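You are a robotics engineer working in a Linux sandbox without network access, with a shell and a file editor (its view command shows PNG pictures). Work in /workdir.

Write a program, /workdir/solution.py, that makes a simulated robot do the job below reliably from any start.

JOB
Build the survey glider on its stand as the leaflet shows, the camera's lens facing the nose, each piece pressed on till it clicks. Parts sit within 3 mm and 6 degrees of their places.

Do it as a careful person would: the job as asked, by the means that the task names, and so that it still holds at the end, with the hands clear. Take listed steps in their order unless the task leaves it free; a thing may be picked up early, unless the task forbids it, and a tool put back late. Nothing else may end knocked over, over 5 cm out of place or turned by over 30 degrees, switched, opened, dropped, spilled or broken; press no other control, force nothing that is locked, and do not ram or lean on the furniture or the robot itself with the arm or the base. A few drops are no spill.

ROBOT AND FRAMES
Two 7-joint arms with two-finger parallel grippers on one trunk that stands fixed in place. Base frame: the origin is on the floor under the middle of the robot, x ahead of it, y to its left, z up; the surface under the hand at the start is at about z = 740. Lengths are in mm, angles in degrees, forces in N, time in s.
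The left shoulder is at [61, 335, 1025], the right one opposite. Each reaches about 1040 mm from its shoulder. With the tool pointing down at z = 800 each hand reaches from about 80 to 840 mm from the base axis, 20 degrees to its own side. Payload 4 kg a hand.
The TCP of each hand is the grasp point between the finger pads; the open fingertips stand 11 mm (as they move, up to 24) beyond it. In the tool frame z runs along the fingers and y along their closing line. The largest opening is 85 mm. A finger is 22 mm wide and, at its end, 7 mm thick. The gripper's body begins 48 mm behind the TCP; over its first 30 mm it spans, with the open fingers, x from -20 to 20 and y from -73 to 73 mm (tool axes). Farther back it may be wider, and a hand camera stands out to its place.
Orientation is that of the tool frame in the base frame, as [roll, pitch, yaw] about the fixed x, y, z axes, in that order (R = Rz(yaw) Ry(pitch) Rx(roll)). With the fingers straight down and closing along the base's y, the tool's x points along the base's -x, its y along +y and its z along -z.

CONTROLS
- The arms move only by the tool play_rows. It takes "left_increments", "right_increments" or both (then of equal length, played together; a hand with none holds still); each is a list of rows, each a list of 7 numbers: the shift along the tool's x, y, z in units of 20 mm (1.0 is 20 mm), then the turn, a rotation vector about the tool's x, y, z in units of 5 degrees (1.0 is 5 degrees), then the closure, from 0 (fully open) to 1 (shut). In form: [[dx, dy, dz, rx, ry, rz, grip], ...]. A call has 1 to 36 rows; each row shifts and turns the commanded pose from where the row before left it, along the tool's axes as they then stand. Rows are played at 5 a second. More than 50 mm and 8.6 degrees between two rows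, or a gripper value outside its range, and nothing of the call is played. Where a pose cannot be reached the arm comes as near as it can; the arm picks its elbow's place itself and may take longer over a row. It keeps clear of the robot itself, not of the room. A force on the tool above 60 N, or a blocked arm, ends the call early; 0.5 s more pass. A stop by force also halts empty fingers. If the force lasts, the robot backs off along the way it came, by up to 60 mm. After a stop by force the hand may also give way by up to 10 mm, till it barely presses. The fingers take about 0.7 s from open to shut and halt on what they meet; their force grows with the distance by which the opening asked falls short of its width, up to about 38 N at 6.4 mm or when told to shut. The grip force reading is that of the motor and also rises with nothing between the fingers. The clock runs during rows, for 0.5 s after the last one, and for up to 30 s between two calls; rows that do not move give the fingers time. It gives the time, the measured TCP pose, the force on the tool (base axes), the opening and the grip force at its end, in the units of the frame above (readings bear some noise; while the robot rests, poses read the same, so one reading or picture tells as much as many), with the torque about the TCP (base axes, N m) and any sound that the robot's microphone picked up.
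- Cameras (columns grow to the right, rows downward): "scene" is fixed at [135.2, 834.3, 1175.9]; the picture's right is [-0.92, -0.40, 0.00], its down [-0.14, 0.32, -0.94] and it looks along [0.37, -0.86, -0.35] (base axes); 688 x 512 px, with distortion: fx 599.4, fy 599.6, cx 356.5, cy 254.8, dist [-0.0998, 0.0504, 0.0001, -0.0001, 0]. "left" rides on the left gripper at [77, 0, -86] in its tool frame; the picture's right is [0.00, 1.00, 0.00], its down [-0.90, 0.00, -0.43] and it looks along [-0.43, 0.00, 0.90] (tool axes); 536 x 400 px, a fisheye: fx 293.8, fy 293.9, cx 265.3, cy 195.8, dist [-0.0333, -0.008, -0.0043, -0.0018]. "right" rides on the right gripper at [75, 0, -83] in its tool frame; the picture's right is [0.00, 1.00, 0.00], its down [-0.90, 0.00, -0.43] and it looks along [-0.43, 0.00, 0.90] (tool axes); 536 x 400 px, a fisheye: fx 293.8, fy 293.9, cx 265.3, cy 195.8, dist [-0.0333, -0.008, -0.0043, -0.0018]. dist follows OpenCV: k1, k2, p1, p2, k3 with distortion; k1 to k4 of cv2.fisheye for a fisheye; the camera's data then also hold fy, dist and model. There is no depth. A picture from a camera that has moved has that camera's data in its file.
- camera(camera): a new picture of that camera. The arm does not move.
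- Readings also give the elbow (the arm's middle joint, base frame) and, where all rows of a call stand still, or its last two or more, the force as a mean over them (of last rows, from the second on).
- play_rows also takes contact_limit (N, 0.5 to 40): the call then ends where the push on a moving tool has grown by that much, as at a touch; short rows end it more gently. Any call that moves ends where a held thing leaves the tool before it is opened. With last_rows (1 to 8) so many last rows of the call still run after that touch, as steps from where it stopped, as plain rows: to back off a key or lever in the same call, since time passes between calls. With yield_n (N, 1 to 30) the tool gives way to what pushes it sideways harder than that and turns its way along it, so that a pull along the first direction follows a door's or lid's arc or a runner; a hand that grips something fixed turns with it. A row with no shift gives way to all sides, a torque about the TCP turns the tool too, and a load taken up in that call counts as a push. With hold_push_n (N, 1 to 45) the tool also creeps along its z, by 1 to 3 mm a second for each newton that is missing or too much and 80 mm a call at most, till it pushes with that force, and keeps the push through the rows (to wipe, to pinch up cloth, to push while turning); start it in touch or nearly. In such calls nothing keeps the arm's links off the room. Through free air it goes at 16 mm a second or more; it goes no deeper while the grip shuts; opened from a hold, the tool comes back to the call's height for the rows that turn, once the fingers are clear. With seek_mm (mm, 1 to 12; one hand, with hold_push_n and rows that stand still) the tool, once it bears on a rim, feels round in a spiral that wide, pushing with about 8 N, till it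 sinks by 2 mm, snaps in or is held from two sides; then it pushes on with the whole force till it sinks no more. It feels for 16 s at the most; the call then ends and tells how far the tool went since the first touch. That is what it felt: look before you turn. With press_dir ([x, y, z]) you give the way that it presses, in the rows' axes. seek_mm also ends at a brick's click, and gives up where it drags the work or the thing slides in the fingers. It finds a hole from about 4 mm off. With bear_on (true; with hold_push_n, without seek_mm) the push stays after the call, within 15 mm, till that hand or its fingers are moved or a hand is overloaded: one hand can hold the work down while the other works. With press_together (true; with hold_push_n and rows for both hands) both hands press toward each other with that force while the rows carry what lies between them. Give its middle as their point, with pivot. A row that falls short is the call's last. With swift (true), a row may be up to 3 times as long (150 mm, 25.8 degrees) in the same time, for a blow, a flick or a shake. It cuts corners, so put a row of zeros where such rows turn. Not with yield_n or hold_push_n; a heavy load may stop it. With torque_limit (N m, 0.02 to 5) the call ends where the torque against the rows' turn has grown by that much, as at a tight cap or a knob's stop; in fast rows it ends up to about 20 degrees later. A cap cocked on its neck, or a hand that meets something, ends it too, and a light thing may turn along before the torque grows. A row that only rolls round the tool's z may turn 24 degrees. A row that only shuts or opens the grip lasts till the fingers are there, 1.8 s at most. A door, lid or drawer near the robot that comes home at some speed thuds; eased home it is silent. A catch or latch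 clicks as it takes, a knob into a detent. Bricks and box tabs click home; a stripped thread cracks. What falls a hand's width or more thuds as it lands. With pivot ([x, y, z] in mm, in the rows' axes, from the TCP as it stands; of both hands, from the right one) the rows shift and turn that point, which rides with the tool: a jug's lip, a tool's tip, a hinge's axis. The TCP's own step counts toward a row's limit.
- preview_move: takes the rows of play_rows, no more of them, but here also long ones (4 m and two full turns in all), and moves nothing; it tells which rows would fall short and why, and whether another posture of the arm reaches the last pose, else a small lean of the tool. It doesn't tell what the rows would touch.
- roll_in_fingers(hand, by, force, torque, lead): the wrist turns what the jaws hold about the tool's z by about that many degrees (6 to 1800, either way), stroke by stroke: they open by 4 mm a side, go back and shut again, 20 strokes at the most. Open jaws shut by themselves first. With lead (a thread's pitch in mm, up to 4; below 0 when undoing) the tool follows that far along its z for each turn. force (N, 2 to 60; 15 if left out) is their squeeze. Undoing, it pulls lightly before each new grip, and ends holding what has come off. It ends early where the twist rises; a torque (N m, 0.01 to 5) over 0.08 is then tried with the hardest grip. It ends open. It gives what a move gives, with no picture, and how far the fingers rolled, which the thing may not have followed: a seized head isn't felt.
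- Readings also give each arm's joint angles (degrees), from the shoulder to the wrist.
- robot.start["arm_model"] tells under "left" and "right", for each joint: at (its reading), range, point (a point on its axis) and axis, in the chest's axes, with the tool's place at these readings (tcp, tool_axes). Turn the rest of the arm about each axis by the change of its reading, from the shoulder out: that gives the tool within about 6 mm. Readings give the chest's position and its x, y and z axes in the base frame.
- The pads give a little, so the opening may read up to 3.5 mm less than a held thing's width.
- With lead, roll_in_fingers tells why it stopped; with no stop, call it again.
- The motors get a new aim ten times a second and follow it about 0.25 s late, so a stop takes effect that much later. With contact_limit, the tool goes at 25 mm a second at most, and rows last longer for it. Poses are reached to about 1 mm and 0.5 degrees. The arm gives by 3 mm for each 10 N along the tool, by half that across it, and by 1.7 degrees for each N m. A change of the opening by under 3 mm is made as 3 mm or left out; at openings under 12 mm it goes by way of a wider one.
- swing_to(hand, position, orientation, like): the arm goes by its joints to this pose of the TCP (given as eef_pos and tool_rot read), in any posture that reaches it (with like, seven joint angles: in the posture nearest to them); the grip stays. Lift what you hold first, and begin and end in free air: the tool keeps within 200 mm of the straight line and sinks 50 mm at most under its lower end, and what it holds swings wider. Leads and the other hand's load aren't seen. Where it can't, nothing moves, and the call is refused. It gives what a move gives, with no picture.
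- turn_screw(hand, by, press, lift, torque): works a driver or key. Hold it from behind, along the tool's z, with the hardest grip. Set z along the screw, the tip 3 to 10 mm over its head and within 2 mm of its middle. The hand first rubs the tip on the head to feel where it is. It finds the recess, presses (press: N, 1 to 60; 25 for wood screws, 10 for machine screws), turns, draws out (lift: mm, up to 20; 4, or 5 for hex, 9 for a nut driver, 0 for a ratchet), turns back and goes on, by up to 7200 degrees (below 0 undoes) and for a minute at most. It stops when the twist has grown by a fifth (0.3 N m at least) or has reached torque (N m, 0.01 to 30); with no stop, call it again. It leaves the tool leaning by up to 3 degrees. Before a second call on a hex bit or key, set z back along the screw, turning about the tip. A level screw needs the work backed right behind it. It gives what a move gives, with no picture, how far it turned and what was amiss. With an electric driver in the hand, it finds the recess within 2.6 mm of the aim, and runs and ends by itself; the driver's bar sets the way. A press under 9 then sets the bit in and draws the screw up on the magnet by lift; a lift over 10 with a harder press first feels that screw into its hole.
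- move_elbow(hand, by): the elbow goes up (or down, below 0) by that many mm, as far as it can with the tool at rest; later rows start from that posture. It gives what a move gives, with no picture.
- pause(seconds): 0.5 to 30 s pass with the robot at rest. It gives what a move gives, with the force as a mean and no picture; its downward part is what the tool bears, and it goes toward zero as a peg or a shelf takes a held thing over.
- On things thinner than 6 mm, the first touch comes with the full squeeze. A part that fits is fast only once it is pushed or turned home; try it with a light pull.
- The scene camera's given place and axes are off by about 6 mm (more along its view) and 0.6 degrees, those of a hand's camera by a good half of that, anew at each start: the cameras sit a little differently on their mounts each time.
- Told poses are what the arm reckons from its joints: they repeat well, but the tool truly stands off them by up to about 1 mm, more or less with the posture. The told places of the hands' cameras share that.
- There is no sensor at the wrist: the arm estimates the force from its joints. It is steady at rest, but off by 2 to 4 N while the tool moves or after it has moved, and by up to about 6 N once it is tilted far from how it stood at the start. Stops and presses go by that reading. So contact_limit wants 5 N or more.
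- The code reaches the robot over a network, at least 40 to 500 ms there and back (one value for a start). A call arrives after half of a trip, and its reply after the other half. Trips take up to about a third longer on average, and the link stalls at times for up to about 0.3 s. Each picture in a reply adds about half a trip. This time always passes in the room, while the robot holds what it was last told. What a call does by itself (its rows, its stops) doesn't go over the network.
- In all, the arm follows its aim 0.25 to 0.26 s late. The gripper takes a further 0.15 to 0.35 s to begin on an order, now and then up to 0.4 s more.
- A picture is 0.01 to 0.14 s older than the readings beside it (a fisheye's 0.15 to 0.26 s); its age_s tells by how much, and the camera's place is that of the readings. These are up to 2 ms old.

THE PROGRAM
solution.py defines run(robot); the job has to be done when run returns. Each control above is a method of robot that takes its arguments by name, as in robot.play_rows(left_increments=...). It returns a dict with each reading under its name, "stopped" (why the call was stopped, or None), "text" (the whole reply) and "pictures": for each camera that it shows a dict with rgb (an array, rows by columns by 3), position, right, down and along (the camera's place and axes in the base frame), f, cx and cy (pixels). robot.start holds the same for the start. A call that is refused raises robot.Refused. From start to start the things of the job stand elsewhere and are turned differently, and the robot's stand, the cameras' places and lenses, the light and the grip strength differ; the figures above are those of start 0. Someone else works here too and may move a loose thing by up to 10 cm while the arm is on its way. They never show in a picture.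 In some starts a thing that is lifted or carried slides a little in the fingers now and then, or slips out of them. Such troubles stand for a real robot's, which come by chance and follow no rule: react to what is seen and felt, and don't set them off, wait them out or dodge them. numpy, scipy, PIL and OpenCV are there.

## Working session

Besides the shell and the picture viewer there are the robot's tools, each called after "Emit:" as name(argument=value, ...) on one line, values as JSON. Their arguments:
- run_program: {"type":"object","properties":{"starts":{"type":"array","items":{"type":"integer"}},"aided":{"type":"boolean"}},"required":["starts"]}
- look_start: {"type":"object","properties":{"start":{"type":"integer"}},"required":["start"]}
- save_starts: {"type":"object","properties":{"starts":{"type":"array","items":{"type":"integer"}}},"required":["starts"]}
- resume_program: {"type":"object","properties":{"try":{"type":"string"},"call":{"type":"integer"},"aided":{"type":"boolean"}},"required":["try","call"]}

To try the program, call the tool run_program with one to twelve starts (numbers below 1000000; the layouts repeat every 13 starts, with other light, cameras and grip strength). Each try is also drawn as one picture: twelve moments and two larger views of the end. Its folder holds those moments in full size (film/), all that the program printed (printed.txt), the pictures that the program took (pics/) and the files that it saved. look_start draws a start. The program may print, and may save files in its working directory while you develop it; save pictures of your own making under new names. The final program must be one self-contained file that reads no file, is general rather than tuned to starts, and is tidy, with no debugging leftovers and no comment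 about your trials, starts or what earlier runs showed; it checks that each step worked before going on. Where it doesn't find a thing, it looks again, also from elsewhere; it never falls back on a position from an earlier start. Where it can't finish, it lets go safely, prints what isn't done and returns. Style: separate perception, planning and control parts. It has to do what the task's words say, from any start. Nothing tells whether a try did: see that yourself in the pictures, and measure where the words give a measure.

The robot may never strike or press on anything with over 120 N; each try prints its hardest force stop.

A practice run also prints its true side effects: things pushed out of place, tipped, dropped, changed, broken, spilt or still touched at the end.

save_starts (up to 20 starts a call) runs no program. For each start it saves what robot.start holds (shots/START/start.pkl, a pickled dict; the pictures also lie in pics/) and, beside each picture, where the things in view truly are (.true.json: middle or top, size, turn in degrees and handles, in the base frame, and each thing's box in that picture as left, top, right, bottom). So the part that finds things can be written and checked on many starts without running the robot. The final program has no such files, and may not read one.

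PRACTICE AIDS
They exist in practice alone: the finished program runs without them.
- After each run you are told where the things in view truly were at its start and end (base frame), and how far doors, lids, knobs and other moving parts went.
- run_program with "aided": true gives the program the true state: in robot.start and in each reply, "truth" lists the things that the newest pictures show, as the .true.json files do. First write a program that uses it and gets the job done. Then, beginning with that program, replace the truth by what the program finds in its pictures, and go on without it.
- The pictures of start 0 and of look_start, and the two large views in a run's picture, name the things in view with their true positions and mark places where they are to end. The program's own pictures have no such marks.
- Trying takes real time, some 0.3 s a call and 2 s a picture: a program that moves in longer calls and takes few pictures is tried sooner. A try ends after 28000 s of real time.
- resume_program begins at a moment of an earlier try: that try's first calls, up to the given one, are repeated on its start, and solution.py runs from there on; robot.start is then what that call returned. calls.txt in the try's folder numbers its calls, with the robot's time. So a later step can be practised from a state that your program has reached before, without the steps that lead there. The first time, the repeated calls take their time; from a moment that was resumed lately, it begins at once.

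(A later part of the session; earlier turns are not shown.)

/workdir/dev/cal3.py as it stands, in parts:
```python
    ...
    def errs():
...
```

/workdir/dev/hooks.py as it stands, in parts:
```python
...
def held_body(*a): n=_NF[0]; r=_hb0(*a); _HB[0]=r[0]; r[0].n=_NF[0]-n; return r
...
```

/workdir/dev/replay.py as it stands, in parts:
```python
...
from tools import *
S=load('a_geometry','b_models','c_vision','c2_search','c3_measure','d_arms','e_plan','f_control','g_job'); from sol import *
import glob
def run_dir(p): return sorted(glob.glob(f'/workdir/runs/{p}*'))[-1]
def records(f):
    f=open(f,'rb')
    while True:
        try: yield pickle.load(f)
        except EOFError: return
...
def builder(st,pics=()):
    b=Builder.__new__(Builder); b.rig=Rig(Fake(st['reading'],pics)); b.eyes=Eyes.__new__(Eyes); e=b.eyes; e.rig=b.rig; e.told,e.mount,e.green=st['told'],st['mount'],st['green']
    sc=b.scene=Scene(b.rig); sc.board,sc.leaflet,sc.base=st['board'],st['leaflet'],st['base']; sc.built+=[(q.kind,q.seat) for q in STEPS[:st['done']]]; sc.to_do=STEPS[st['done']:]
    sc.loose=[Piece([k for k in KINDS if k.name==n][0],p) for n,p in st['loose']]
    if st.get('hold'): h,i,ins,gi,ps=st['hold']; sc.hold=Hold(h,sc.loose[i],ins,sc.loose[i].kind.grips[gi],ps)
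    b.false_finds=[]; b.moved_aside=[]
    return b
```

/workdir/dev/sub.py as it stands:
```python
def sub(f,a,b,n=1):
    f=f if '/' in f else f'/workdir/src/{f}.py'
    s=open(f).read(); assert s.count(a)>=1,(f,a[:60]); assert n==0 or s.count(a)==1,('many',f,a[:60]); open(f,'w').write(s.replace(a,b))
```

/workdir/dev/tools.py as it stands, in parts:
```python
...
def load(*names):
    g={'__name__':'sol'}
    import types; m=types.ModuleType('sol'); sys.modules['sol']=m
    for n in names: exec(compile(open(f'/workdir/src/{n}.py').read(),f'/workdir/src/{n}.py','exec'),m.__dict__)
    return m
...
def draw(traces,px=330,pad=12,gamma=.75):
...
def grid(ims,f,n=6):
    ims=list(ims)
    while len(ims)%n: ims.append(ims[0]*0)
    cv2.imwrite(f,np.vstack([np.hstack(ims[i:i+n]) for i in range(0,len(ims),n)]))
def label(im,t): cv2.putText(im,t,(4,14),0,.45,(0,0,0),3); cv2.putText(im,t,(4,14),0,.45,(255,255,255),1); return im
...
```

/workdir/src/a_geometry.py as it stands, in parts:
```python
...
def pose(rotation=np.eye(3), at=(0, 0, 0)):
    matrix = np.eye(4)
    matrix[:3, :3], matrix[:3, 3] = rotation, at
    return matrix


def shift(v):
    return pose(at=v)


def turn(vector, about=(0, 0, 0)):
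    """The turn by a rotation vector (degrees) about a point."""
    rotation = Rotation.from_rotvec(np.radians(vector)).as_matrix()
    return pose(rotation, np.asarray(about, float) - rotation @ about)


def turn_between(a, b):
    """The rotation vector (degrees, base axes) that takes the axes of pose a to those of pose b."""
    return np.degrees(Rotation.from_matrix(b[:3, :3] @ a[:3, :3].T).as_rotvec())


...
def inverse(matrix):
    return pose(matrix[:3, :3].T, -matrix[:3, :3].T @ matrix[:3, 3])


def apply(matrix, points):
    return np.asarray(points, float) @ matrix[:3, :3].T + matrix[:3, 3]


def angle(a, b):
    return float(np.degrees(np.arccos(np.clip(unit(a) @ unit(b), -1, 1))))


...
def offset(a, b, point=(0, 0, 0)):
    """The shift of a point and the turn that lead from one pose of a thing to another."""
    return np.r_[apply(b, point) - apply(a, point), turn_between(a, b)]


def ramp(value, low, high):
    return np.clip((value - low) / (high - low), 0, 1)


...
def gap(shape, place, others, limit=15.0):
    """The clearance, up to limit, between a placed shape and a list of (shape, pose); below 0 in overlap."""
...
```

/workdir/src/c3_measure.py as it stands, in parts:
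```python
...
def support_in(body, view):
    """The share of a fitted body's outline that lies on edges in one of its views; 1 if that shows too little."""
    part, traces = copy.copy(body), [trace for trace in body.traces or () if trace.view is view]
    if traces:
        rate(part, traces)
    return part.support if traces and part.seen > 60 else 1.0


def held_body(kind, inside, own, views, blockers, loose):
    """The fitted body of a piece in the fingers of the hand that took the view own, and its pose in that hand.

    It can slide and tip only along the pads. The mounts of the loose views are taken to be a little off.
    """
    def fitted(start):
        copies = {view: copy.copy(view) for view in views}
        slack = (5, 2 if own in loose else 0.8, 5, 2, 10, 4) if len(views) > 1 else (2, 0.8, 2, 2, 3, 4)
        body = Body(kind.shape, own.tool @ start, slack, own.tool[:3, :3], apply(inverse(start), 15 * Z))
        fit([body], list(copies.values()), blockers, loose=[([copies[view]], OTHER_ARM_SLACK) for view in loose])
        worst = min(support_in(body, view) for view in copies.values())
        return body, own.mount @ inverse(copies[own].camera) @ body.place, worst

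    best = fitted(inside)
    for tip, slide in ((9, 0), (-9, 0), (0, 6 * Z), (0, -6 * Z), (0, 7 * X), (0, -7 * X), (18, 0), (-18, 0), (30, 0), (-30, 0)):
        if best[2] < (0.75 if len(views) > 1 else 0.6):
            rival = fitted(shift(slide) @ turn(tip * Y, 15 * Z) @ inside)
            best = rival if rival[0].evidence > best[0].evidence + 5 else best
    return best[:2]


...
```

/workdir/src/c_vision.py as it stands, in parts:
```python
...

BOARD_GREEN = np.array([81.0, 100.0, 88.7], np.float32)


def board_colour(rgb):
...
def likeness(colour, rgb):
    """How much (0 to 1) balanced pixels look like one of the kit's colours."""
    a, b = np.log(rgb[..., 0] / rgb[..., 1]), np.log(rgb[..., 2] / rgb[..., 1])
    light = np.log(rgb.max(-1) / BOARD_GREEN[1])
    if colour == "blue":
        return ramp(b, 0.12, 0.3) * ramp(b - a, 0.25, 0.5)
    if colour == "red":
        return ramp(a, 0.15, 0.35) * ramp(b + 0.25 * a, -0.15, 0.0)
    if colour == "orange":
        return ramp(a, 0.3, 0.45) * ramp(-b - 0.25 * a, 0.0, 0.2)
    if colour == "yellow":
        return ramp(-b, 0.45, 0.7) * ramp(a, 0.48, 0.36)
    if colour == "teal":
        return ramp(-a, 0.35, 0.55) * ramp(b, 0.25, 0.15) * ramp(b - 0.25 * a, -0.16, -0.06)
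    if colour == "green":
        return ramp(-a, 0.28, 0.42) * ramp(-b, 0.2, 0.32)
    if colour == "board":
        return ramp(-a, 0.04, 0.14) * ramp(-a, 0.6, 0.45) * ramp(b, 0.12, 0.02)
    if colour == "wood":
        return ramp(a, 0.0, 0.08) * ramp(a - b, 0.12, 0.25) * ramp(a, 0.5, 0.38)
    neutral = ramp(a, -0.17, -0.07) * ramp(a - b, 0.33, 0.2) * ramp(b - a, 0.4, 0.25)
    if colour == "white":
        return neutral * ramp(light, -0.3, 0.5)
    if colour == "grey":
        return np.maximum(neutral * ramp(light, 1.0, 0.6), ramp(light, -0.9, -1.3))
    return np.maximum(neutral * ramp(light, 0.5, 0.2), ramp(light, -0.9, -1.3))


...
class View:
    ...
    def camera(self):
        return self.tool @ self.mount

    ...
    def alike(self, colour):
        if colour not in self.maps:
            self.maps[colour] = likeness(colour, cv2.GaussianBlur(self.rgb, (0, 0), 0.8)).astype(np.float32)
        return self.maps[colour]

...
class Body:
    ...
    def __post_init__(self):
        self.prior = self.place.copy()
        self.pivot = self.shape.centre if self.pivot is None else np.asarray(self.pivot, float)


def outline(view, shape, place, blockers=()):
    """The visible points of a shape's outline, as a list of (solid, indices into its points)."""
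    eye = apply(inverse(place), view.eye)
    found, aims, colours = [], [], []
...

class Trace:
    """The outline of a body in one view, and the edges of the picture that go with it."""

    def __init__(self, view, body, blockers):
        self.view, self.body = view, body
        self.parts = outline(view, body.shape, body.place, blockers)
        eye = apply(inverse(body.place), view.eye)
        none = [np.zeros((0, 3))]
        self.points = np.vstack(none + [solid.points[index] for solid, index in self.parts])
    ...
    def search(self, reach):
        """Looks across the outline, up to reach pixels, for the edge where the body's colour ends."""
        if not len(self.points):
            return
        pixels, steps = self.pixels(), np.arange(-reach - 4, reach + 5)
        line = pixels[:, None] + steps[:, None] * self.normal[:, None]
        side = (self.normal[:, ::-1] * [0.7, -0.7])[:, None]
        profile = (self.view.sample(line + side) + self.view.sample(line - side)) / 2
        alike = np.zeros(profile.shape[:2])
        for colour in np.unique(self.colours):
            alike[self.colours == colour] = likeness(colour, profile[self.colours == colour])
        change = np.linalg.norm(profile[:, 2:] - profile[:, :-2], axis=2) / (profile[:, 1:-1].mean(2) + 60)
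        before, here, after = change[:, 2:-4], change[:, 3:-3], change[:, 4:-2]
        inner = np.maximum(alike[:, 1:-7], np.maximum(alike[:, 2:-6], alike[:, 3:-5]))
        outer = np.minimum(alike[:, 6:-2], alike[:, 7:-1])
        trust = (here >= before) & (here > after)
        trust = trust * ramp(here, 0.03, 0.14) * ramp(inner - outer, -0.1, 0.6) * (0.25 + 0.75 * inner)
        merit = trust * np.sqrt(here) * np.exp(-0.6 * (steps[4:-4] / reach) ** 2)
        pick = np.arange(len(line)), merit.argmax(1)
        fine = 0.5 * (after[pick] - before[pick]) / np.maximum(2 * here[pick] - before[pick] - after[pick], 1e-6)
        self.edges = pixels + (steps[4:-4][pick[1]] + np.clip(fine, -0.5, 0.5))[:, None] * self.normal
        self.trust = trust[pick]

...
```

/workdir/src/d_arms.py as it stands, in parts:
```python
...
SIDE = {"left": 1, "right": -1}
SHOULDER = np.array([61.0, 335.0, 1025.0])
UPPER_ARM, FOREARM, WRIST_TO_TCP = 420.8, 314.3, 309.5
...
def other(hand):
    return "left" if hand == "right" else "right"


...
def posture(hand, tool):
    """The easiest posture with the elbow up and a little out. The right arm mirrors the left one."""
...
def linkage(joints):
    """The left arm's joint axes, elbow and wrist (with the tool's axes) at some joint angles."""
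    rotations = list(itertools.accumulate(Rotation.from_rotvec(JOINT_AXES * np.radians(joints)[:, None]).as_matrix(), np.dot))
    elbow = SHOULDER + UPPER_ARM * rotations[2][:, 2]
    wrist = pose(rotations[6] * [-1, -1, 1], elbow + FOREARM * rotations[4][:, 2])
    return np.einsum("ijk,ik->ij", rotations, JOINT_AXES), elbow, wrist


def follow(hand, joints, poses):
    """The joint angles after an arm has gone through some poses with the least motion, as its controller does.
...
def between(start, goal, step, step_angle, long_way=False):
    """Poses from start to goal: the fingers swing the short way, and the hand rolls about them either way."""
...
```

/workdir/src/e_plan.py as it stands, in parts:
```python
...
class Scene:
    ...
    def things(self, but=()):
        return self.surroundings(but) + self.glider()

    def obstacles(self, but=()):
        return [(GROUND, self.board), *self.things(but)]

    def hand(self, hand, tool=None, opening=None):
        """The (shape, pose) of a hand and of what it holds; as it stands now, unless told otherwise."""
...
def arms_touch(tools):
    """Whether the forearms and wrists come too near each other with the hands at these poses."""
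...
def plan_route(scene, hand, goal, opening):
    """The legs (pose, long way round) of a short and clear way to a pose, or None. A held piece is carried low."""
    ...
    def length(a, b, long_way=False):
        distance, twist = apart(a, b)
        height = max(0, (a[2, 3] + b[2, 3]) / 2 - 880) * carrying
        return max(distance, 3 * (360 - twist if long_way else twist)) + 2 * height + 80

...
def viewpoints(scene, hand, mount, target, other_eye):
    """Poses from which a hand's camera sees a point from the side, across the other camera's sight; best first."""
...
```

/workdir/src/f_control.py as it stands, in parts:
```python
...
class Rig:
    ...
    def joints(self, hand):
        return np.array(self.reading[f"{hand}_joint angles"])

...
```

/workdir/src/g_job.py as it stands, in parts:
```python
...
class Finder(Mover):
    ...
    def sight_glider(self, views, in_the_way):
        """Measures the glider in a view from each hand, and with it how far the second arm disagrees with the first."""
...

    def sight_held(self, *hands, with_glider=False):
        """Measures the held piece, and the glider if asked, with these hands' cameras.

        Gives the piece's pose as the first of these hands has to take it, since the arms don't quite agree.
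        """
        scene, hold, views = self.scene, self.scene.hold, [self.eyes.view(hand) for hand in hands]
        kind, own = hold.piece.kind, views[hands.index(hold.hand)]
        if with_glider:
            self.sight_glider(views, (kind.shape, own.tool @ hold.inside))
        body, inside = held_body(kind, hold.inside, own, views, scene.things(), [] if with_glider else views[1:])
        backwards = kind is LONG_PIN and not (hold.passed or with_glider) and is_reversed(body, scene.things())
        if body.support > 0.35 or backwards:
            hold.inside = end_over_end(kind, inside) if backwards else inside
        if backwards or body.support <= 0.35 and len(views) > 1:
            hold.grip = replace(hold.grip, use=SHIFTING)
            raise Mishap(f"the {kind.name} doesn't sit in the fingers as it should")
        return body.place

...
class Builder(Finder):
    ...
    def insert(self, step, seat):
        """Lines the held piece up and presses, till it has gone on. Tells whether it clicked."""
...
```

```bash
cd /workdir; cat > /tmp/c1.py <<'E'
import sys; sys.path.insert(0,'/workdir/dev')
from replay import *
def tool(r,h): return pose(Rotation.from_euler('xyz',r[h+'_tool_rot'],degrees=True).as_matrix(),r[h+'_eef_pos'])
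def check(run,show=None):
    prev=None; errs=[]
    for n,k,r in records(run_dir(run)+'/calls.pkl'):
        if n=='play_rows' and prev and len(k)==1:
            h=list(k)[0].split('_')[0]; rows=np.array(k[h+'_increments'])
            T=tool(prev,h); poses=[]
            for row in rows:
                for _ in range(2): T=T@pose(turn(row[3:6]*2.5)[:3,:3],row[:3]*10); poses.append(T)
            q=np.array(prev[h+'_joint angles']); q0=q.copy(); mirror=np.diag([1,SIDE[h],1,1]); tr=[]
            for T in poses:
                axes,elbow,wrist=linkage(q)
                levers = wrist[:3, 3] - np.array([SHOULDER] * 3 + [elbow] + [wrist[:3, 3]] * 3)
                slopes = np.vstack([np.radians(np.cross(axes, levers)).T, axes.T])
                q = q + np.linalg.pinv(slopes) @ offset(wrist, mirror @ T @ mirror @ shift(-Z * WRIST_TO_TCP)); tr.append(q)
            e=np.abs(q-r[h+'_joint angles']).max(); errs.append(e)
            if e>25 and not r['stopped']: print(run,r['t'],h,len(rows),q0.round().astype(int).tolist(),'sim',q.round().astype(int).tolist(),'real',np.round(r[h+'_joint angles']).astype(int).tolist(),'min j6',round(min(t[5] for t in tr)),'min j2',round(min(abs(t[1]) for t in tr)),'reach' in r['text'])
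        if 'left_joint angles' in r: prev=r
    print(len(errs),np.percentile(errs,[50,90,99]).round(1))
for s in (0,2,4): check(f'017_start{s}')
E
python3 /tmp/c1.py
```

```text
017_start0 217.3 left 26 [-18, 17, -17, 85, 5, 80, 90] sim [2, 58, -62, 85, 31, 33, 212] real [-2, 89, -111, 84, 86, 74, 175] min j6 33 min j2 16 True
017_start0 804.4 left 11 [-8, 16, -17, 85, 5, 79, 81] sim [61, 33, -24, 86, 63, 104, -30] real [81, 30, 8, 88, 53, 92, -22] min j6 70 min j2 8 False
017_start0 810.4 left 11 [79, 35, 8, 100, 54, 81, -36] sim [14, 17, 12, 86, -4, 78, 89] real [-15, 18, -26, 85, 7, 79, 79] min j6 61 min j2 9 False
017_start0 819.7 left 11 [-14, 18, -25, 85, 8, 79, 79] sim [58, 34, -29, 86, 65, 106, -31] real [75, 30, -2, 87, 56, 96, -24] min j6 70 min j2 9 False
017_start0 825.7 left 11 [73, 35, -1, 100, 57, 84, -38] sim [8, 16, 4, 86, -1, 78, 87] real [-23, 20, -38, 84, 12, 80, 75] min j6 62 min j2 9 False
017_start0 835.3 left 11 [-22, 20, -37, 84, 12, 80, 75] sim [54, 35, -36, 86, 67, 109, -33] real [69, 30, -10, 87, 58, 98, -26] min j6 71 min j2 10 False
017_start0 841.3 left 11 [68, 35, -9, 100, 59, 88, -40] sim [1, 16, -5, 86, 1, 78, 84] real [-30, 22, -49, 84, 16, 81, 70] min j6 62 min j2 9 False
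017_start0 881.2 left 11 [64, 36, -15, 99, 61, 90, -42] sim [-4, 17, -12, 86, 3, 78, 82] real [-36, 26, -61, 84, 23, 83, 64] min j6 63 min j2 9 False
017_start0 896.7 left 13 [58, 41, -25, 71, 70, 106, -22] sim [-23, 17, -25, 86, 7, 78, 88] real [-42, 24, -54, 84, 19, 82, 77] min j6 68 min j2 9 False
017_start0 917.9 left 11 [64, 44, -21, 84, 64, 99, -38] sim [-14, 18, -26, 86, 8, 79, 78] real [-37, 28, -64, 84, 25, 84, 63] min j6 66 min j2 11 False
297 [ 1.   3.1 42.3]
017_start2 691.1 left 12 [72, 40, 3, 97, 54, 74, -34] sim [0, 16, 7, 85, -2, 78, 97] real [-30, 18, -34, 85, 10, 79, 86] min j6 55 min j2 9 False
017_start2 702.8 left 12 [71, 40, 1, 97, 54, 75, -34] sim [-1, 16, 5, 86, -1, 78, 96] real [-32, 19, -37, 85, 11, 79, 84] min j6 55 min j2 9 False
017_start2 714.6 left 12 [70, 40, 0, 97, 55, 76, -35] sim [-2, 16, 4, 85, -1, 78, 96] real [-33, 19, -38, 85, 12, 80, 84] min j6 56 min j2 9 False
017_start2 747.6 left 13 [71, 45, -1, 84, 52, 81, -29] sim [-4, 16, 1, 85, 0, 78, 95] real [-30, 19, -34, 85, 10, 80, 86] min j6 58 min j2 10 False
017_start2 757.8 left 13 [72, 45, 0, 84, 52, 81, -29] sim [-4, 16, 2, 85, 0, 78, 95] real [-29, 19, -33, 84, 10, 80, 86] min j6 58 min j2 10 False
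017_start2 766.5 left 13 [72, 45, 1, 84, 51, 80, -28] sim [-3, 16, 3, 85, -1, 78, 96] real [-29, 18, -32, 85, 10, 80, 86] min j6 58 min j2 10 False
017_start2 800.0 left 13 [73, 45, 1, 84, 51, 80, -28] sim [-2, 16, 4, 85, -1, 78, 96] real [-27, 18, -30, 84, 9, 80, 86] min j6 58 min j2 10 False
017_start2 809.2 right 6 [20, 56, -30, 48, 22, 84, 139] sim [36, 67, -29, 21, 24, 97, 134] real [23, 76, -93, 34, 81, 105, 121] min j6 85 min j2 56 True
017_start2 815.2 left 12 [80, 44, 1, 88, 48, 83, -33] sim [8, 16, 4, 86, -1, 78, 86] real [-22, 19, -37, 85, 12, 80, 75] min j6 61 min j2 10 False
259 [ 0.9  4.4 41.3]
235 [1.3 2.9 6. ]
```

```bash
cd /workdir; cat dev/pm.py; grep -rh -i "preview\|would\|short" runs/00[2-8]*/printed.txt runs/010*/log.txt runs/01[1-3]*/log.txt 2>/dev/null | cut -c1-300 | sort | uniq | head -8; cat > /tmp/c1.py <<'E'
import sys; sys.path.insert(0,'/workdir/dev')
from replay import *
def dbg(run,no):
  for name,n0,a,k,st,pics in records(run_dir(run)+'/sights.pkl'):
    if n0==no:
        b=builder(pickle.loads(st)); sc=b.scene; H=sc.hold; h=other(H.hand); step=sc.to_do[0]; rig=b.rig
        point=apply(sc.base,np.add(step.seat,Z*(step.stroke+5)))
        eye=apply(rig.tool(H.hand),b.eyes.mount[H.hand][:3,3])
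        print(run,no,'holder',H.hand,rig.tool(H.hand)[:3,3].round(),rig.joints(H.hand).round(),'watcher',rig.tool(h)[:3,3].round(),rig.joints(h).round())
        for T in itertools.islice(viewpoints(sc,h,b.eyes.mount[h],point,eye),6):
            r=plan_route(sc,h,T,85); q=rig.joints(h); why=''
            for P in between(rig.tool(h),T,20,6)[1:]:
                q2=follow(h,q,[P])
                if q2 is None: why+=f' joints {q.round()}'; break
                q=q2
                if arms_touch({h:P,H.hand:rig.tool(H.hand)}): why+='T'
                if min(gap(s_,p_,sc.obstacles()+sc.hand(H.hand)) for s_,p_ in sc.hand(h,P,85))<12: why+='G'
            print('  ',T[:3,3].round(),T[:3,2].round(2),posture(h,T).joints.round(),r and len(r),why,q.round())
dbg('017_start1',181); dbg('017_start0',87)
E
python3 /tmp/c1.py
```

```text
# parametric models for measuring
from a_geometry import *
def stad(r,h=10): return np.vstack([circle(r,(h,0)),circle(r,(-h,0))])
def hub(r,z0,z1,c): return stack((stad(r-c),z0),(stad(r),z0+c),(stad(r),z1-c),(stad(r-c),z1))
P={}
def model(**defaults):
    def deco(f): P[f.__name__]=(f,defaults); return f
    return deco
@model(r=9.4,h=19.6,nose=129.6,n1=110,n2=120,w2=6.3,n3=126,w3=3.3,ring=8.2)
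def beam(r,h,nose,n1,n2,w2,n3,w3,ring):
    o=np.vstack([circle(r,(-100,0)),[[n1,r],[n1,-r],[n2,w2],[n2,-w2],[n3,w3],[n3,-w3],[nose,.8],[nose,-.8]]])
    return [('red',prism(o,0,h))]+[('blue',prism(circle(ring,(x,0)),h-1,h+.05)) for x in(40,20,-60,-80)]
@model(hx=122,hy=38,rc=9,t=8,rp=7.6,sh=50)
def stand(hx,hy,rc,t,rp,sh):
    return [('grey',prism(rounded(hx,hy,rc),0,t))]+[('grey',prism(circle(rp,(x,0)),t,sh)) for x in(-100,100)]+[(None,lathe([(6,sh),(6,66),(4.5,67.6)],(x,0))) for x in(-100,100)]
@model(r=6,L=59.6,rc=7.5,zc=19.8,tc=1.0,c=.5)
def long(r,L,rc,zc,tc,c):
    return [('blue',lathe([(r-c,0),(r,c),(r,L-c),(r-c,L)])),('blue',lathe([(r,zc-tc-1),(rc,zc-tc/2),(rc,zc+tc/2),(r,zc+tc+1)]))]
@model(r=6,L=39.6,rc=7.5,tc=1.0,c=.5)
def short(r,L,rc,tc,c):
    zc=L/2
    return [('dark',lathe([(r-c,0),(r,c),(r,L-c),(r-c,L)])),('dark',lathe([(r,zc-tc-1),(rc,zc-tc/2),(rc,zc+tc/2),(r,zc+tc+1)]))]
@model(r=9.4,h=19.6,c=.8)
def clamp(r,h,c): return [('orange',hub(r,0,h,c))]
def wing(s,col,zb,z0,z1,r,bx,y0,y1,h,le,te,y2,le2,te2,t0,t1,y3,wh,wl,wt):
    def sec(y,l,t,th): return [[l,y,0],[t,y,0],[l,y,th*.45],[l+(t-l)*.15,y,th],[l+(t-l)*.4,y,th],[t,y,1]]
    S=[('white',np.array(sec(y1,le,te,t0)+sec(y2,le2,te2,t1))+[0,0,zb]),('white',box((-bx,bx),(y0,y1),(0,h))),('white',hub(r,z0,z1,.5)),('white',box((-14,14),(5,y0+1),(z0,z1))),
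       (col,np.array([[x,y,z] for y in(y2,y3) for x,z in((le2,0),(te2,0),(wl,wh),(wt,wh))]))]
    return [(c,v*[1,s,1]) for c,v in S]
W=dict(zb=0.5,r=9.4,bx=19,y0=10.2,y1=25.5,h=19.2,le=27.3,te=-28,y2=186,le2=12.3,te2=-25.3,t0=8.3,t1=6.7,y3=190.3,wh=26,wl=-9.8,wt=-27.6)
@model(z0=0,z1=9.4,**W)
def green(**k): return wing(-1,'green',**k)
@model(z0=9.8,z1=19.2,**W)
def red(**k): return wing(1,'red',**k)
@model(zb=1.5,dih=0,r=9.4,h=19.2,c=.4,y0=8,le=17.3,te=-19.4,y1=72,le2=-2,te2=-24.4,t0=5.7,t1=5.5)
def tail(zb,dih,r,h,c,y0,le,te,y1,le2,te2,t0,t1):
    def sec(y,l,t,th): return [[l,y,0],[t,y,0],[l,y,th*.45],[l+(t-l)*.15,y,th],[l+(t-l)*.4,y,th],[t,y,1]]
    b=np.array(sec(y0,le,te,t0)+sec(y1,le2,te2,t1))+[0,0,zb]; b[6:,2]+=dih
    return [('white',hub(r,0,h,c)),('white',b),('white',b*[1,-1,1])]
@model(r=9.4,h=19.6,le=17,te=-18,H=70,le2=-12,te2=-30,t=3)
def fin(r,h,le,te,H,le2,te2,t):
    return [('red',hub(r,0,h,.6)),('red',np.array([[x,y,z] for y in(-t,t) for x,z in((le,h),(te,h),(le2,H),(te2,H))]))]
@model(hx=14,hy=13,h=30,rl=7.5,xl=22,zl=17,c=1.2)
def pod(hx,hy,h,rl,xl,zl,c):
    return [('yellow',stack((rounded(hx,hy,2),0),(rounded(hx,hy,2),h-c),(rounded(hx-c,hy-c,2),h))),('dark',prism(circle(rl,(0,zl)),hx,xl)[:,[2,0,1]])]
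@model(a=19.5,b=11.5,h=29,s1=.98,s2=.92,s3=.8,s4=.55,s5=.2)
def canopy(a,b,h,s1,s2,s3,s4,s5):
    return [('teal',stack(*[(circle(1,sides=32)*[a*s,b*s],z*h) for s,z in((1,0),(s1,.35),(s2,.62),(s3,.8),(s4,.93),(s5,1))]))]
@model(hx=10.8,y0=42.5,y1=49,tip=10.8,L=37.5,rc=.6)
def pads(hx,y0,y1,tip,L,rc):
    o=rounded(hx,L/2,rc)+[0,tip-L/2]
    v=prism(o,y0,y1)[:,[0,2,1]]
    return [('dark',v),('dark',v*[1,-1,1])]
def make(n,**k):
    f,d=P[n]; return Shape([Solid(c,v) for c,v in f(**{**d,**k})])
  44.5   found short pin [356.1, -183.8, 755.7] [-0.    1.    0.02]
  44.5   found short pin [356.2, -183.8, 755.8] [0.   1.   0.02]
  44.5   found short pin [480.0, -215.6, 755.9] [-0.01  1.   -0.01]
  44.5   found short pin [480.1, -215.4, 755.7] [-0.01  1.   -0.  ]
 247.1   track#1 long pin 0.75/0.75 d[0.4, 0.4, 0.3] a0 | red-tipped wing 0.84/0.84 d[0.8, 0.1, -0.6] a1 | tailplane 0.75/0.75 d[0.8, -11.4, -7.6] a9 | short pin 0.90/0.90 d[1.5, -1.6, -2.1] a1
 249.4   track#3 long pin 0.86/0.94 d[-0.5, 0.6, 1.3] a1 | red-tipped wing 0.82/0.79 d[-0.4, 0.1, 0.7] a1 | tailplane 0.62/0.65 d[0.2, 2.6, 3.3] a1 | short pin 0.86/0.86 d[0.4, 0.2, -0.3] a3
 439.1   track#19 long pin 0.94/0.94 d[0.8, 0.9, -0.8] a3 | short pin 0.85/0.85 d[0.7, -1.1, -0.1] a1
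 441.6   track#21 long pin 0.91/0.91 d[0.2, 0.9, 2.0] a2 | short pin 0.78/1.00 d[0.4, -0.8, -1.2] a1
017_start1 181 holder left [477.  -3. 906.] [ 22.  42. -31.  79.  22.  66.  33.] watcher [ 479. -370. 1060.] [-21.  17. -21.  85.   6.  79.  89.]
   [351.  -7. 956.] [ 0.72  0.   -0.69] [ 50.  23. -37. 123.  73.  64.  45.] None GGG [ 41.  27. -50. 123.  76.  71.  42.]
   [347.  -7. 931.] [ 0.53  0.   -0.85] [ 29.  28. -55. 118.  66.  62.  57.] None GGG [ 37.  24. -43. 118.  62.  56.  61.]
   [341.  27. 932.] [ 0.81 -0.35 -0.47] [ 73.  45. -21. 101.  66.  90. 108.] None GG [ 61.  51. -42. 101.  73. 103. 103.]
   [381.  -7. 988.] [ 0.5   0.   -0.87] [ 18.  24. -61. 109.  58.  65.  75.] None GGGGGGGGG [ 28.  19. -46. 109.  52.  58.  80.]
   [ 385.   -7. 1013.] [ 0.69  0.   -0.72] [ 36.  18. -45. 115.  67.  64.  63.] None GGGGGG [ 32.  20. -51. 115.  68.  67.  61.]
   [413.  -7. 956.] [ 0.87  0.   -0.5 ] [ 68.  29. -10. 126.  89.  62.  30.] None GGGGGGGG [ 46.  35. -42. 126.  93.  80.  30.]
017_start0 87 holder right [426.  40. 885.] [ 32.  38. -21.  86.  15.  58.  33.] watcher [ 482.  370. 1060.] [-19.  17. -18.  85.   5.  79.  90.]
   [301.  36. 889.] [ 0.53  0.   -0.85] [ 47.  24. -36. 128.  67.  51.  46.] None GGGGGGG [ 43.  25. -43. 129.  69.  54.  44.]
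   [294.   2. 888.] [ 0.81  0.35 -0.47] [ 79.  48. -20. 108.  63.  87.  97.] None GGGGGGG [ 66.  54. -41. 108.  70. 102.  90.]
   [464. 130. 874.] [-0.71 -0.56 -0.42] [-13.  70. -38.  64. -14.  96.  22.] 1  [ -4.  66. -15.  65. -29. 101.  34.]
   [335.  36. 945.] [ 0.5   0.   -0.87] [ 20.  24. -64. 121.  62.  62.  61.] None GGGGGGGG [ 31.  18. -46. 121.  56.  53.  67.]
   [340.  36. 972.] [ 0.69  0.   -0.72] [ 41.  18. -46. 126.  69.  64.  49.] None GGGGGGG [ 34.  22. -56. 126.  72.  69.  46.]
   [286. -21. 900.] [ 0.9   0.13 -0.42] [ 83.  46. -21. 116.  73.  85.  88.] None GGGGGG [ 68.  54. -44. 116.  79. 103.  83.]
```

```bash
cd /workdir; cat > solution.py <<'E'
def run(robot):
    def pv(**k):
        try:
            r=robot.preview_move(**k); print({a:b for a,b in r.items() if a not in('pictures',) and ('left' not in a and 'right' not in a and 'chest' not in a)})
        except robot.Refused as e: print('REFUSED',e)
    pv(left_increments=[[0,0,2,0,0,0,0]]*3)
    pv(left_increments=[[0,-5,0,0,0,0,0]]*2+[[0,5,0,0,0,0,0]]*8)
    pv(left_increments=[[0,0,0,0,0,5,0]]*14)
    pv(right_increments=[[6,0,0,0,0,0,0]]*6)
    r=robot.camera(camera='left'); print(list(r), r['text'][:300])
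E
```

```text
(no output)
```

Emit:
run_program(starts=[0])

```text
start 0: the program ran to its end; ended at 1 s after 5 calls; force stops 0; side effects: none; picture: runs/018_start0/film.png
truly, at the start (base frame, mm): glider stand middle [508.0, 40.0, 783.0], turned -90.0 degrees; fuselage beam middle [490.0, 132.0, 759.0], turned -90.0 degrees; long jumbo pin middle [388.0, -65.0, 756.0], turned 111.0 degrees; long jumbo pin middle [404.0, -333.0, 756.0], turned 160.0 degrees; long jumbo pin middle [451.0, -174.0, 756.0], turned -54.0 degrees; long jumbo pin middle [354.0, -324.0, 755.0], turned 128.0 degrees; short jumbo pin middle [514.0, -150.0, 756.0], turned 44.0 degrees; short jumbo pin middle [422.0, -133.0, 756.0], turned -54.0 degrees; green-tipped wing middle [641.0, 349.0, 762.0], turned -167.0 degrees; red-tipped wing middle [598.0, -160.0, 762.0], turned -92.0 degrees; wing clamp middle [427.0, 317.0, 759.0], turned -159.0 degrees; tailplane middle [488.0, -276.0, 759.0], turned 54.0 degrees; tail fin middle [487.0, 317.0, 756.0], turned 61.0 degrees; canopy middle [549.0, 250.0, 760.0], turned -163.0 degrees; camera pod middle [468.0, 214.0, 764.0], turned 140.0 degrees; glider board middle [500.0, 40.0, 750.0], turned -90.0 degrees
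truly, at the end (base frame, mm): glider stand middle [508.0, 40.0, 783.0], turned -90.0 degrees; fuselage beam middle [490.0, 132.0, 759.0], turned -90.0 degrees; long jumbo pin middle [388.0, -65.0, 756.0], turned 111.0 degrees; long jumbo pin middle [404.0, -333.0, 756.0], turned 160.0 degrees; long jumbo pin middle [451.0, -174.0, 756.0], turned -54.0 degrees; long jumbo pin middle [354.0, -324.0, 755.0], turned 128.0 degrees; short jumbo pin middle [514.0, -150.0, 756.0], turned 44.0 degrees; short jumbo pin middle [422.0, -133.0, 756.0], turned -54.0 degrees; green-tipped wing middle [641.0, 349.0, 762.0], turned -167.0 degrees; red-tipped wing middle [598.0, -160.0, 762.0], turned -92.0 degrees; wing clamp middle [427.0, 317.0, 759.0], turned -159.0 degrees; tailplane middle [488.0, -276.0, 759.0], turned 54.0 degrees; tail fin middle [487.0, 317.0, 756.0], turned 61.0 degrees; canopy middle [549.0, 250.0, 760.0], turned -163.0 degrees; camera pod middle [468.0, 214.0, 764.0], turned 140.0 degrees; glider board middle [500.0, 40.0, 750.0], turned -90.0 degrees
{'stopped': None, 'text': 'every row is in reach', 'every row is in reach': ''}
{'stopped': None, 'text': 'left hand would fall short: row 10 (row 10: joint 6, 7 at its end (1 is at the shoulder); short by 46.0 mm and 0.0 degrees; another posture of the arm reaches the last pose)'}
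{'stopped': None, 'text': 'left hand would fall short: row 4, 5, 6, 7, 8, 9, 10, 11 (row 4: joint 6, 7 at its end (1 is at the shoulder); short by 1.0 mm and 21.0 degrees; another posture of the arm reaches the last pose)'}
{'stopped': None, 'text': 'every row is in reach', 'every row is in reach': ''}
['stopped', 'text', 'taken', 'pictures'] taken
```

```bash
cd /workdir; ls runs/017_start4/pics | wc -l; ls runs/017_start4/pics | sed -n '20,26p'; cat runs/017_start4/pics/$(ls runs/017_start4/pics | grep json | sed -n 30p); echo; sed -n '100,104p' runs/017_start4/calls.txt; du -sh runs/017_start4; df -h /workdir | tail -1; cat dev/tools.py
```

```text
296
024_right.png
026_right.json
026_right.png
031_left.json
031_left.png
033_left.json
033_left.png
{"position": [466.6, -32.6, 965.0], "right": [-1.0, 0.0034, -0.0101], "down": [-0.0013, 0.9048, 0.4259], "along": [0.0106, 0.4259, -0.9047], "f": 293.8, "cx": 265.3, "cy": 195.8, "fy": 293.9, "dist": [-0.0333, -0.008, -0.0043, -0.0018], "model": "fisheye", "age_s": 0.235}
100 229.6 s play_rows
101 232.6 s play_rows
102 232.9 s camera
103 233.4 s camera
104 235.7 s play_rows
77M	runs/017_start4
/dev/vda        252G  2.5G   79G   4% /
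import sys,pickle,json,os,time
sys.path[:0]=['/workdir/src','/workdir/dev']
import numpy as np, cv2
def load(*names):
    g={'__name__':'sol'}
    import types; m=types.ModuleType('sol'); sys.modules['sol']=m
    for n in names: exec(compile(open(f'/workdir/src/{n}.py').read(),f'/workdir/src/{n}.py','exec'),m.__dict__)
    return m
def told(p):
    M=np.array([p['right'],p['down'],p['along']],float); u,_,v=np.linalg.svd(M); T=np.eye(4); T[:3,:3]=(u@v).T; T[:3,3]=p['position']; return T
def draw(traces,px=330,pad=12,gamma=.75):
    traces=[t for t in traces if len(t.points)]
    if not traces: return np.zeros((px,px,3),np.uint8)
    v=traces[0].view; U=np.vstack([t.pixels() for t in traces]); c=(U.min(0)+U.max(0))/2; half=(U.max(0)-U.min(0)).max()/2+pad; s=px/2/half
    M=np.array([[s,0,px/2-s*c[0]],[0,s,px/2-s*c[1]]])
    im=cv2.warpAffine(v.rgb,M,(px,px),flags=cv2.INTER_CUBIC); im=(255*np.clip(im/260,0,1)**gamma).astype(np.uint8)[:,:,::-1].copy()
    for t in traces:
        for u,e,w in zip(t.pixels(),t.edges,t.trust):
            q=u*s+M[:,2]; cv2.circle(im,(int(q[0]*8),int(q[1]*8)),7,(255,0,255),-1,cv2.LINE_AA,3)
            if w>.2: q=e*s+M[:,2]; cv2.circle(im,(int(q[0]*8),int(q[1]*8)),5,(0,255,255),-1,cv2.LINE_AA,3)
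    return im
def grid(ims,f,n=6):
    ims=list(ims)
    while len(ims)%n: ims.append(ims[0]*0)
    cv2.imwrite(f,np.vstack([np.hstack(ims[i:i+n]) for i in range(0,len(ims),n)]))
def label(im,t): cv2.putText(im,t,(4,14),0,.45,(0,0,0),3); cv2.putText(im,t,(4,14),0,.45,(255,255,255),1); return im
from scipy.spatial.transform import Rotation as _R
def toolpose(r,h):
    T=np.eye(4); T[:3,:3]=_R.from_euler('xyz',r[h+'_tool_rot'],degrees=True).as_matrix(); T[:3,3]=r[h+'_eef_pos']; return T
NAMES={'glider stand':'stand','fuselage beam':'beam','long jumbo pin':'long pin','short jumbo pin':'short pin','tail fin':'fin'}
def truth(start):
    s=start if os.path.exists(f'shots/{start}') else start%13; th={}
    for c in ['scene','left','right']:
        for t in json.load(open(f'shots/{s}/pics/000_{c}.true.json'))['things']:
            if 'centre' in t: th[(t['name'],tuple(t['centre']))]={**t,'name':NAMES.get(t['name'],t['name'])}
    return list(th.values())
def make_views(S,A,cal=True):
    out=[]
    for h in('left','right'):
        B=[s for s in A if s['cam']==h]
        if not B: continue
        for s in B: s['green']=S.board_colour(s['pic']['rgb'])
        g=np.median([s['green'] for s in B if s['green'] is not None],0)
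        C=[S.inverse(toolpose(s['read'],h))@told(s['pic']) for s in B]; mount=np.median(C,0); u,_,v=np.linalg.svd(mount[:3,:3]); mount[:3,:3]=u@v
        vs=[]
        for s in B:
            hands=[((S.fingers if k==h else S.gripper)(int(round(min(85,s['read'][k+'_grip_width'])))),toolpose(s['read'],k)) for k in('left','right')]
            v=S.View(s['pic'],told(s['pic'])@S.inverse(mount),mount,g if s['green'] is None else s['green'],hands); v.shot=s; vs.append(v)
        o=[v for v in vs if v.shot['read'][h+'_grip_width']>84][:8]
        if o: S.calibrate_on_pads(o)
        for v in vs: v.mount=o[0].mount if o else mount
        out+=vs
    return out
```

```bash
cd /workdir; cat > dev/views.py <<'E'
from replay import *
from PIL import Image
class RunData:
    def __init__(s,run):
        s.d=run_dir(run); s.st=pickle.load(open(sorted(glob.glob(s.d+'/state_*.pkl'))[0],'rb'))
        s.reads=[r for n,k,r in records(s.d+'/calls.pkl')]; s.times={int(l.split()[0]):float(l.split()[1]) for l in open(s.d+'/calls.txt') if l.split()[0].isdigit()}
        s.pics={int(os.path.basename(f).split('_')[0]):f[:-5] for f in glob.glob(s.d+'/pics/*.json') if not os.path.basename(f).startswith('000')}
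    def view(s,n):
        f=s.pics[n]; h=f.split('_')[-1]; p=json.load(open(f+'.json')); p['rgb']=np.array(Image.open(f+'.png').convert('RGB'))
        r=[r for r in s.reads if r['t']<=s.times[n]][-1]; b=builder({**s.st,'reading':r}); v=b.eyes.view(h,p); v.n=n; v.hand=h; return v
    def after(s,t,count=1):
        """views taken just after the reading at time t"""
        return [s.view(n) for n in sorted(s.pics) if s.times[n]>=t-.05][:count] if 0 else [s.view(n) for n in [n for n in sorted(s.pics) if s.times[n]>=t-.05][:count]]
    def state(s,t):
        best=None
        for f in sorted(glob.glob(s.d+'/state_*.pkl')+glob.glob(s.d+'/mishap_*.pkl')):
            st=pickle.load(open(f,'rb'))
            if st['reading']['t']<=t and (best is None or st['reading']['t']>=best['reading']['t']): best=st
        return best
E
cat > dev/held1.py <<'E'
"""held1.py KIND RUN...: replays sight_held / sight_seated for a kind"""
from views import *
ims=[]
for run in sys.argv[2:]:
  for name,n0,a,k,st,pics in records(run_dir(run)+'/sights.pkl'):
    st=pickle.loads(st); b=builder(st,pics); sc=b.scene; H=sc.hold
    if name!='sight_held' or sys.argv[1] not in H.piece.kind.name: continue
    if os.environ.get('G') and not k: continue
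    views=[b.eyes.view(h) for h in a]; own=views[list(a).index(H.hand)]; kind=H.piece.kind
    if k: b.sight_glider(views,(kind.shape,own.tool@H.inside))
    body,inside=held_body(kind,H.inside,own,views,sc.things(),[] if k else views[1:]); d=inside@inverse(H.inside); x=''
    if k: rel=inverse(sc.base)@body.place; c=apply(rel,kind.shape.centre); x=f'@{c.round(1)} tilt{angle(rel[:3,2],Z):.1f}'
    print(run[:3]+run[-1],n0,round(body.support,2),[f'{support_in(body,t.view):.2f}/{t.length.sum():.0f}' for t in body.traces],(apply(d,15*Z)-15*Z).round(1),turn_between(np.eye(4),d).round(1),x)
    ims+=[label(draw([t],170),f'{run[-1]} {n0}') for t in body.traces]
grid(ims,'v/a.png',10)
E
G=1 python3 dev/held1.py short 017_start0 017_start4 017_start2 014_start3 > /tmp/before.txt
cat > /tmp/e1.py <<'E'
import sys; sys.path.insert(0,'dev')
from sub import sub
sub('c_vision','''    neutral = ramp(a, -0.17, -0.07) * ramp(a - b, 0.33, 0.2) * ramp(b - a, 0.4, 0.25)
''','''    if colour == "black":
        return ramp(light, 0.2, -1.0) * np.maximum(ramp(a, -0.14, -0.04), ramp(light, -0.7, -1.1))
    neutral = ramp(a, -0.17, -0.07) * ramp(a - b, 0.33, 0.2) * ramp(b - a, 0.4, 0.25)
    if colour == "neutral":
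        return neutral
''')
sub('c_vision','''        alike = np.zeros(profile.shape[:2])
        for colour in np.unique(self.colours):
            alike[self.colours == colour] = likeness(colour, profile[self.colours == colour])
        change = np.linalg.norm(profile[:, 2:] - profile[:, :-2], axis=2) / (profile[:, 1:-1].mean(2) + 60)
        before, here, after = change[:, 2:-4], change[:, 3:-3], change[:, 4:-2]
        inner = np.maximum(alike[:, 1:-7], np.maximum(alike[:, 2:-6], alike[:, 3:-5]))
        outer = np.minimum(alike[:, 6:-2], alike[:, 7:-1])
        trust = (here >= before) & (here > after)
        trust = trust * ramp(here, 0.03, 0.14) * ramp(inner - outer, -0.1, 0.6) * (0.25 + 0.75 * inner)
''','''        change = np.linalg.norm(profile[:, 2:] - profile[:, :-2], axis=2) / (profile[:, 1:-1].mean(2) + 60)
        before, here, after = change[:, 2:-4], change[:, 3:-3], change[:, 4:-2]
        trust = np.zeros(here.shape)
        for colour in np.unique(self.colours):
            rows = self.colours == colour
            trust[rows] = np.max([ending(likeness(look, profile[rows])) for look in LOOKS.get(colour, [colour])], 0)
        trust *= ((here >= before) & (here > after)) * ramp(here, 0.03, 0.14)
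''')
sub('c_vision','''class Trace:''','''def ending(alike):
    """How clearly (0 to 1) a likeness ends at each step of some profiles, leaving out four steps at either end."""
    inner = np.maximum(alike[:, 1:-7], np.maximum(alike[:, 2:-6], alike[:, 3:-5]))
    outer = np.minimum(alike[:, 6:-2], alike[:, 7:-1])
    return ramp(inner - outer, -0.1, 0.6) * (0.25 + 0.75 * inner)


class Trace:''')
sub('c_vision','''BOARD_GREEN = np.array([81.0, 100.0, 88.7], np.float32)
''','''BOARD_GREEN = np.array([81.0, 100.0, 88.7], np.float32)
LOOKS = {"dark": ["dark", "black", "neutral"]}  # Glossy black mirrors the lamp and its neighbours.
''')
sub('c3_measure','''            best = rival if rival[0].evidence > best[0].evidence + 5 else best
    return best[:2]''','''            best = rival if rival[0].beats(best[0], 5) else best
    return best[:2]''')
sub('c_vision','''        self.pivot = self.shape.centre if self.pivot is None else np.asarray(self.pivot, float)
''','''        self.pivot = self.shape.centre if self.pivot is None else np.asarray(self.pivot, float)

    def beats(self, other, margin):
        """Whether this fit explains clearly more than another, and not just by hiding more of its outline."""
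        return self.evidence > other.evidence + margin and self.support * self.seen > other.support * other.seen
''')
E
python3 /tmp/e1.py; G=1 python3 dev/held1.py short 017_start0 017_start4 017_start2 014_start3 > /tmp/after.txt; cut -c1-50 /tmp/before.txt | paste - /tmp/after.txt | tr -d "'" | tr -s ' '
```

```text
0170 81 0.29 [0.37/85, 0.20/73] [ 0.5 0.1 -0.	0170 81 0.49 [0.47/88, 0.51/75] [ 0.4 0.1 -0.4] [0.2 0.1 0.1] @[80.3 1.2 58.1] tilt179.2
0170 87 0.37 [0.37/71, 1.00/0] [-0.8 0.3 0. 	0170 87 0.61 [0.61/90, 1.00/0] [0.3 0.3 2.3] [ 0.7 -2.5 -0. ] @[80.8 1.9 56. ] tilt178.7
0170 89 0.44 [0.44/83, 1.00/0] [1.7 0.1 1.4] [	0170 89 0.57 [0.57/97, 1.00/0] [0.7 0.1 2.6] [ 0.5 12.9 0. ] @[79.9 -5.7 46.3] tilt167.7
0170 91 0.34 [0.34/84, 1.00/0] [-0.8 0.1 -1. 	0170 91 0.58 [0.58/88, 1.00/0] [ 1.8 0.1 -3.7] [0.8 3.7 0.3] @[79.4 -4.5 38.5] tilt175.5
0170 103 0.27 [0.51/64, 0.06/70] [1. 0. 0.8]	0170 103 0.51 [0.67/77, 0.34/74] [ 3.2 -0.1 -1.1] [ 1. -3.5 0.3] @[78.4 -3.9 58.8] tilt175.9
0170 111 0.47 [0.47/93, 1.00/0] [-0.1 -0.1 0.	0170 111 0.59 [0.59/90, 1.00/0] [-0.2 -0.1 0.2] [-0.1 0.1 -0.1] @[79.4 0.3 57.7] tilt178.8
0170 113 0.55 [0.55/76, 1.00/0] [-0.2 0. 0.	0170 113 0.67 [0.67/96, 1.00/0] [-0.6 -0. 0.6] [-0.3 14.4 0.2] @[78.8 -2.9 48.6] tilt165.2
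0170 125 0.61 [0.46/93, 0.81/73] [-0.1 -0.2 -0	0170 125 0.69 [0.55/93, 0.87/73] [ 0.1 -0. -0.1] [ 1.4 -1.7 0.3] @[-20.7 -2.1 58.1] tilt178.2
0170 127 0.64 [0.55/89, 0.74/72] [-0.2 0.3 0	0170 127 0.69 [0.61/91, 0.80/75] [-0.3 0.2 0.6] [-0.9 1.5 -0.2] @[-19.1 0.9 48.3] tilt178.0
0174 91 0.31 [0.44/94, 0.15/75] [0.9 0.2 1.1] 	0174 91 0.49 [0.58/91, 0.38/80] [-0.5 0.3 0.6] [0.3 1.5 0.1] @[80.3 -0.9 57.5] tilt178.8
0174 97 0.38 [0.52/91, 0.21/73] [ 1.2 0.3 -1.	0174 97 0.51 [0.54/91, 0.47/75] [ 1.3 0.2 -1.4] [-0.3 0.6 0.1] @[79.5 -0. 59.3] tilt179.2
0174 99 0.33 [0.46/117, 0.12/68] [ 1.7 0.3 -0	0174 99 0.4 [0.46/140, 0.26/68] [ 1.9 0.4 -1.5] [ 0.2 17.3 -0. ] @[79.7 3.6 51.5] tilt162.8
0172 79 0.55 [0.31/84, 0.80/82] [-0.1 -0.3 -0.	0172 79 0.63 [0.43/88, 0.85/80] [ 0.1 -0.3 -0.8] [0.3 3.3 0.1] @[80.7 1.7 60.1] tilt176.8
0172 81 0.5 [0.53/93, 0.46/86] [-3.2 0.1 4.5	0172 81 0.67 [0.52/86, 0.84/77] [-0.4 -0.1 0.4] [0.1 0.3 0.1] @[79.8 1.1 48.4] tilt179.9
0172 95 0.61 [0.51/93, 1.00/55] [ 3.3 0.1 -3.	0172 95 0.65 [0.57/93, 1.00/55] [ 3.3 0.1 -3.6] [ 0.2 -5.5 0.1] @[-17.1 1.2 58.8] tilt5.7
0172 97 0.53 [0.39/100, 1.00/53] [-0.3 0.1 0	0172 97 0.65 [0.56/95, 1.00/53] [-0.4 0. 0.6] [-0.1 0.1 0.1] @[-18.9 0.9 48.7] tilt0.2
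0143 87 0.5 [0.50/127, 1.00/0] [-0.8 -0.3 1.3	0143 87 0.6 [0.60/95, 1.00/0] [0.5 0.2 1.7] [ 0.2 -2.3 0. ] @[80.6 -0. 58. ] tilt2.7
0143 89 0.44 [0.44/111, 1.00/0] [-0.9 0.4 2.	0143 89 0.49 [0.49/111, 1.00/0] [-0.9 0.4 1.9] [ -0.5 -27.7 -0.1] @[81. -5.9 49.5] tilt27.4
0143 101 0.51 [0.43/102, 0.62/80] [-1.9 0.1 	0143 101 0.66 [0.62/105, 0.71/77] [-1.9 0.1 1.9] [-0.1 1.9 0.1] @[-18.7 -0.3 56.1] tilt178.1
0143 103 0.47 [0.50/111, 0.41/66] [-0.4 -0.1 	0143 103 0.58 [0.47/103, 0.73/71] [2.1 0.1 0.1] [ 0.3 -3.6 0. ] @[-19.2 2.9 49.2] tilt176.6
```

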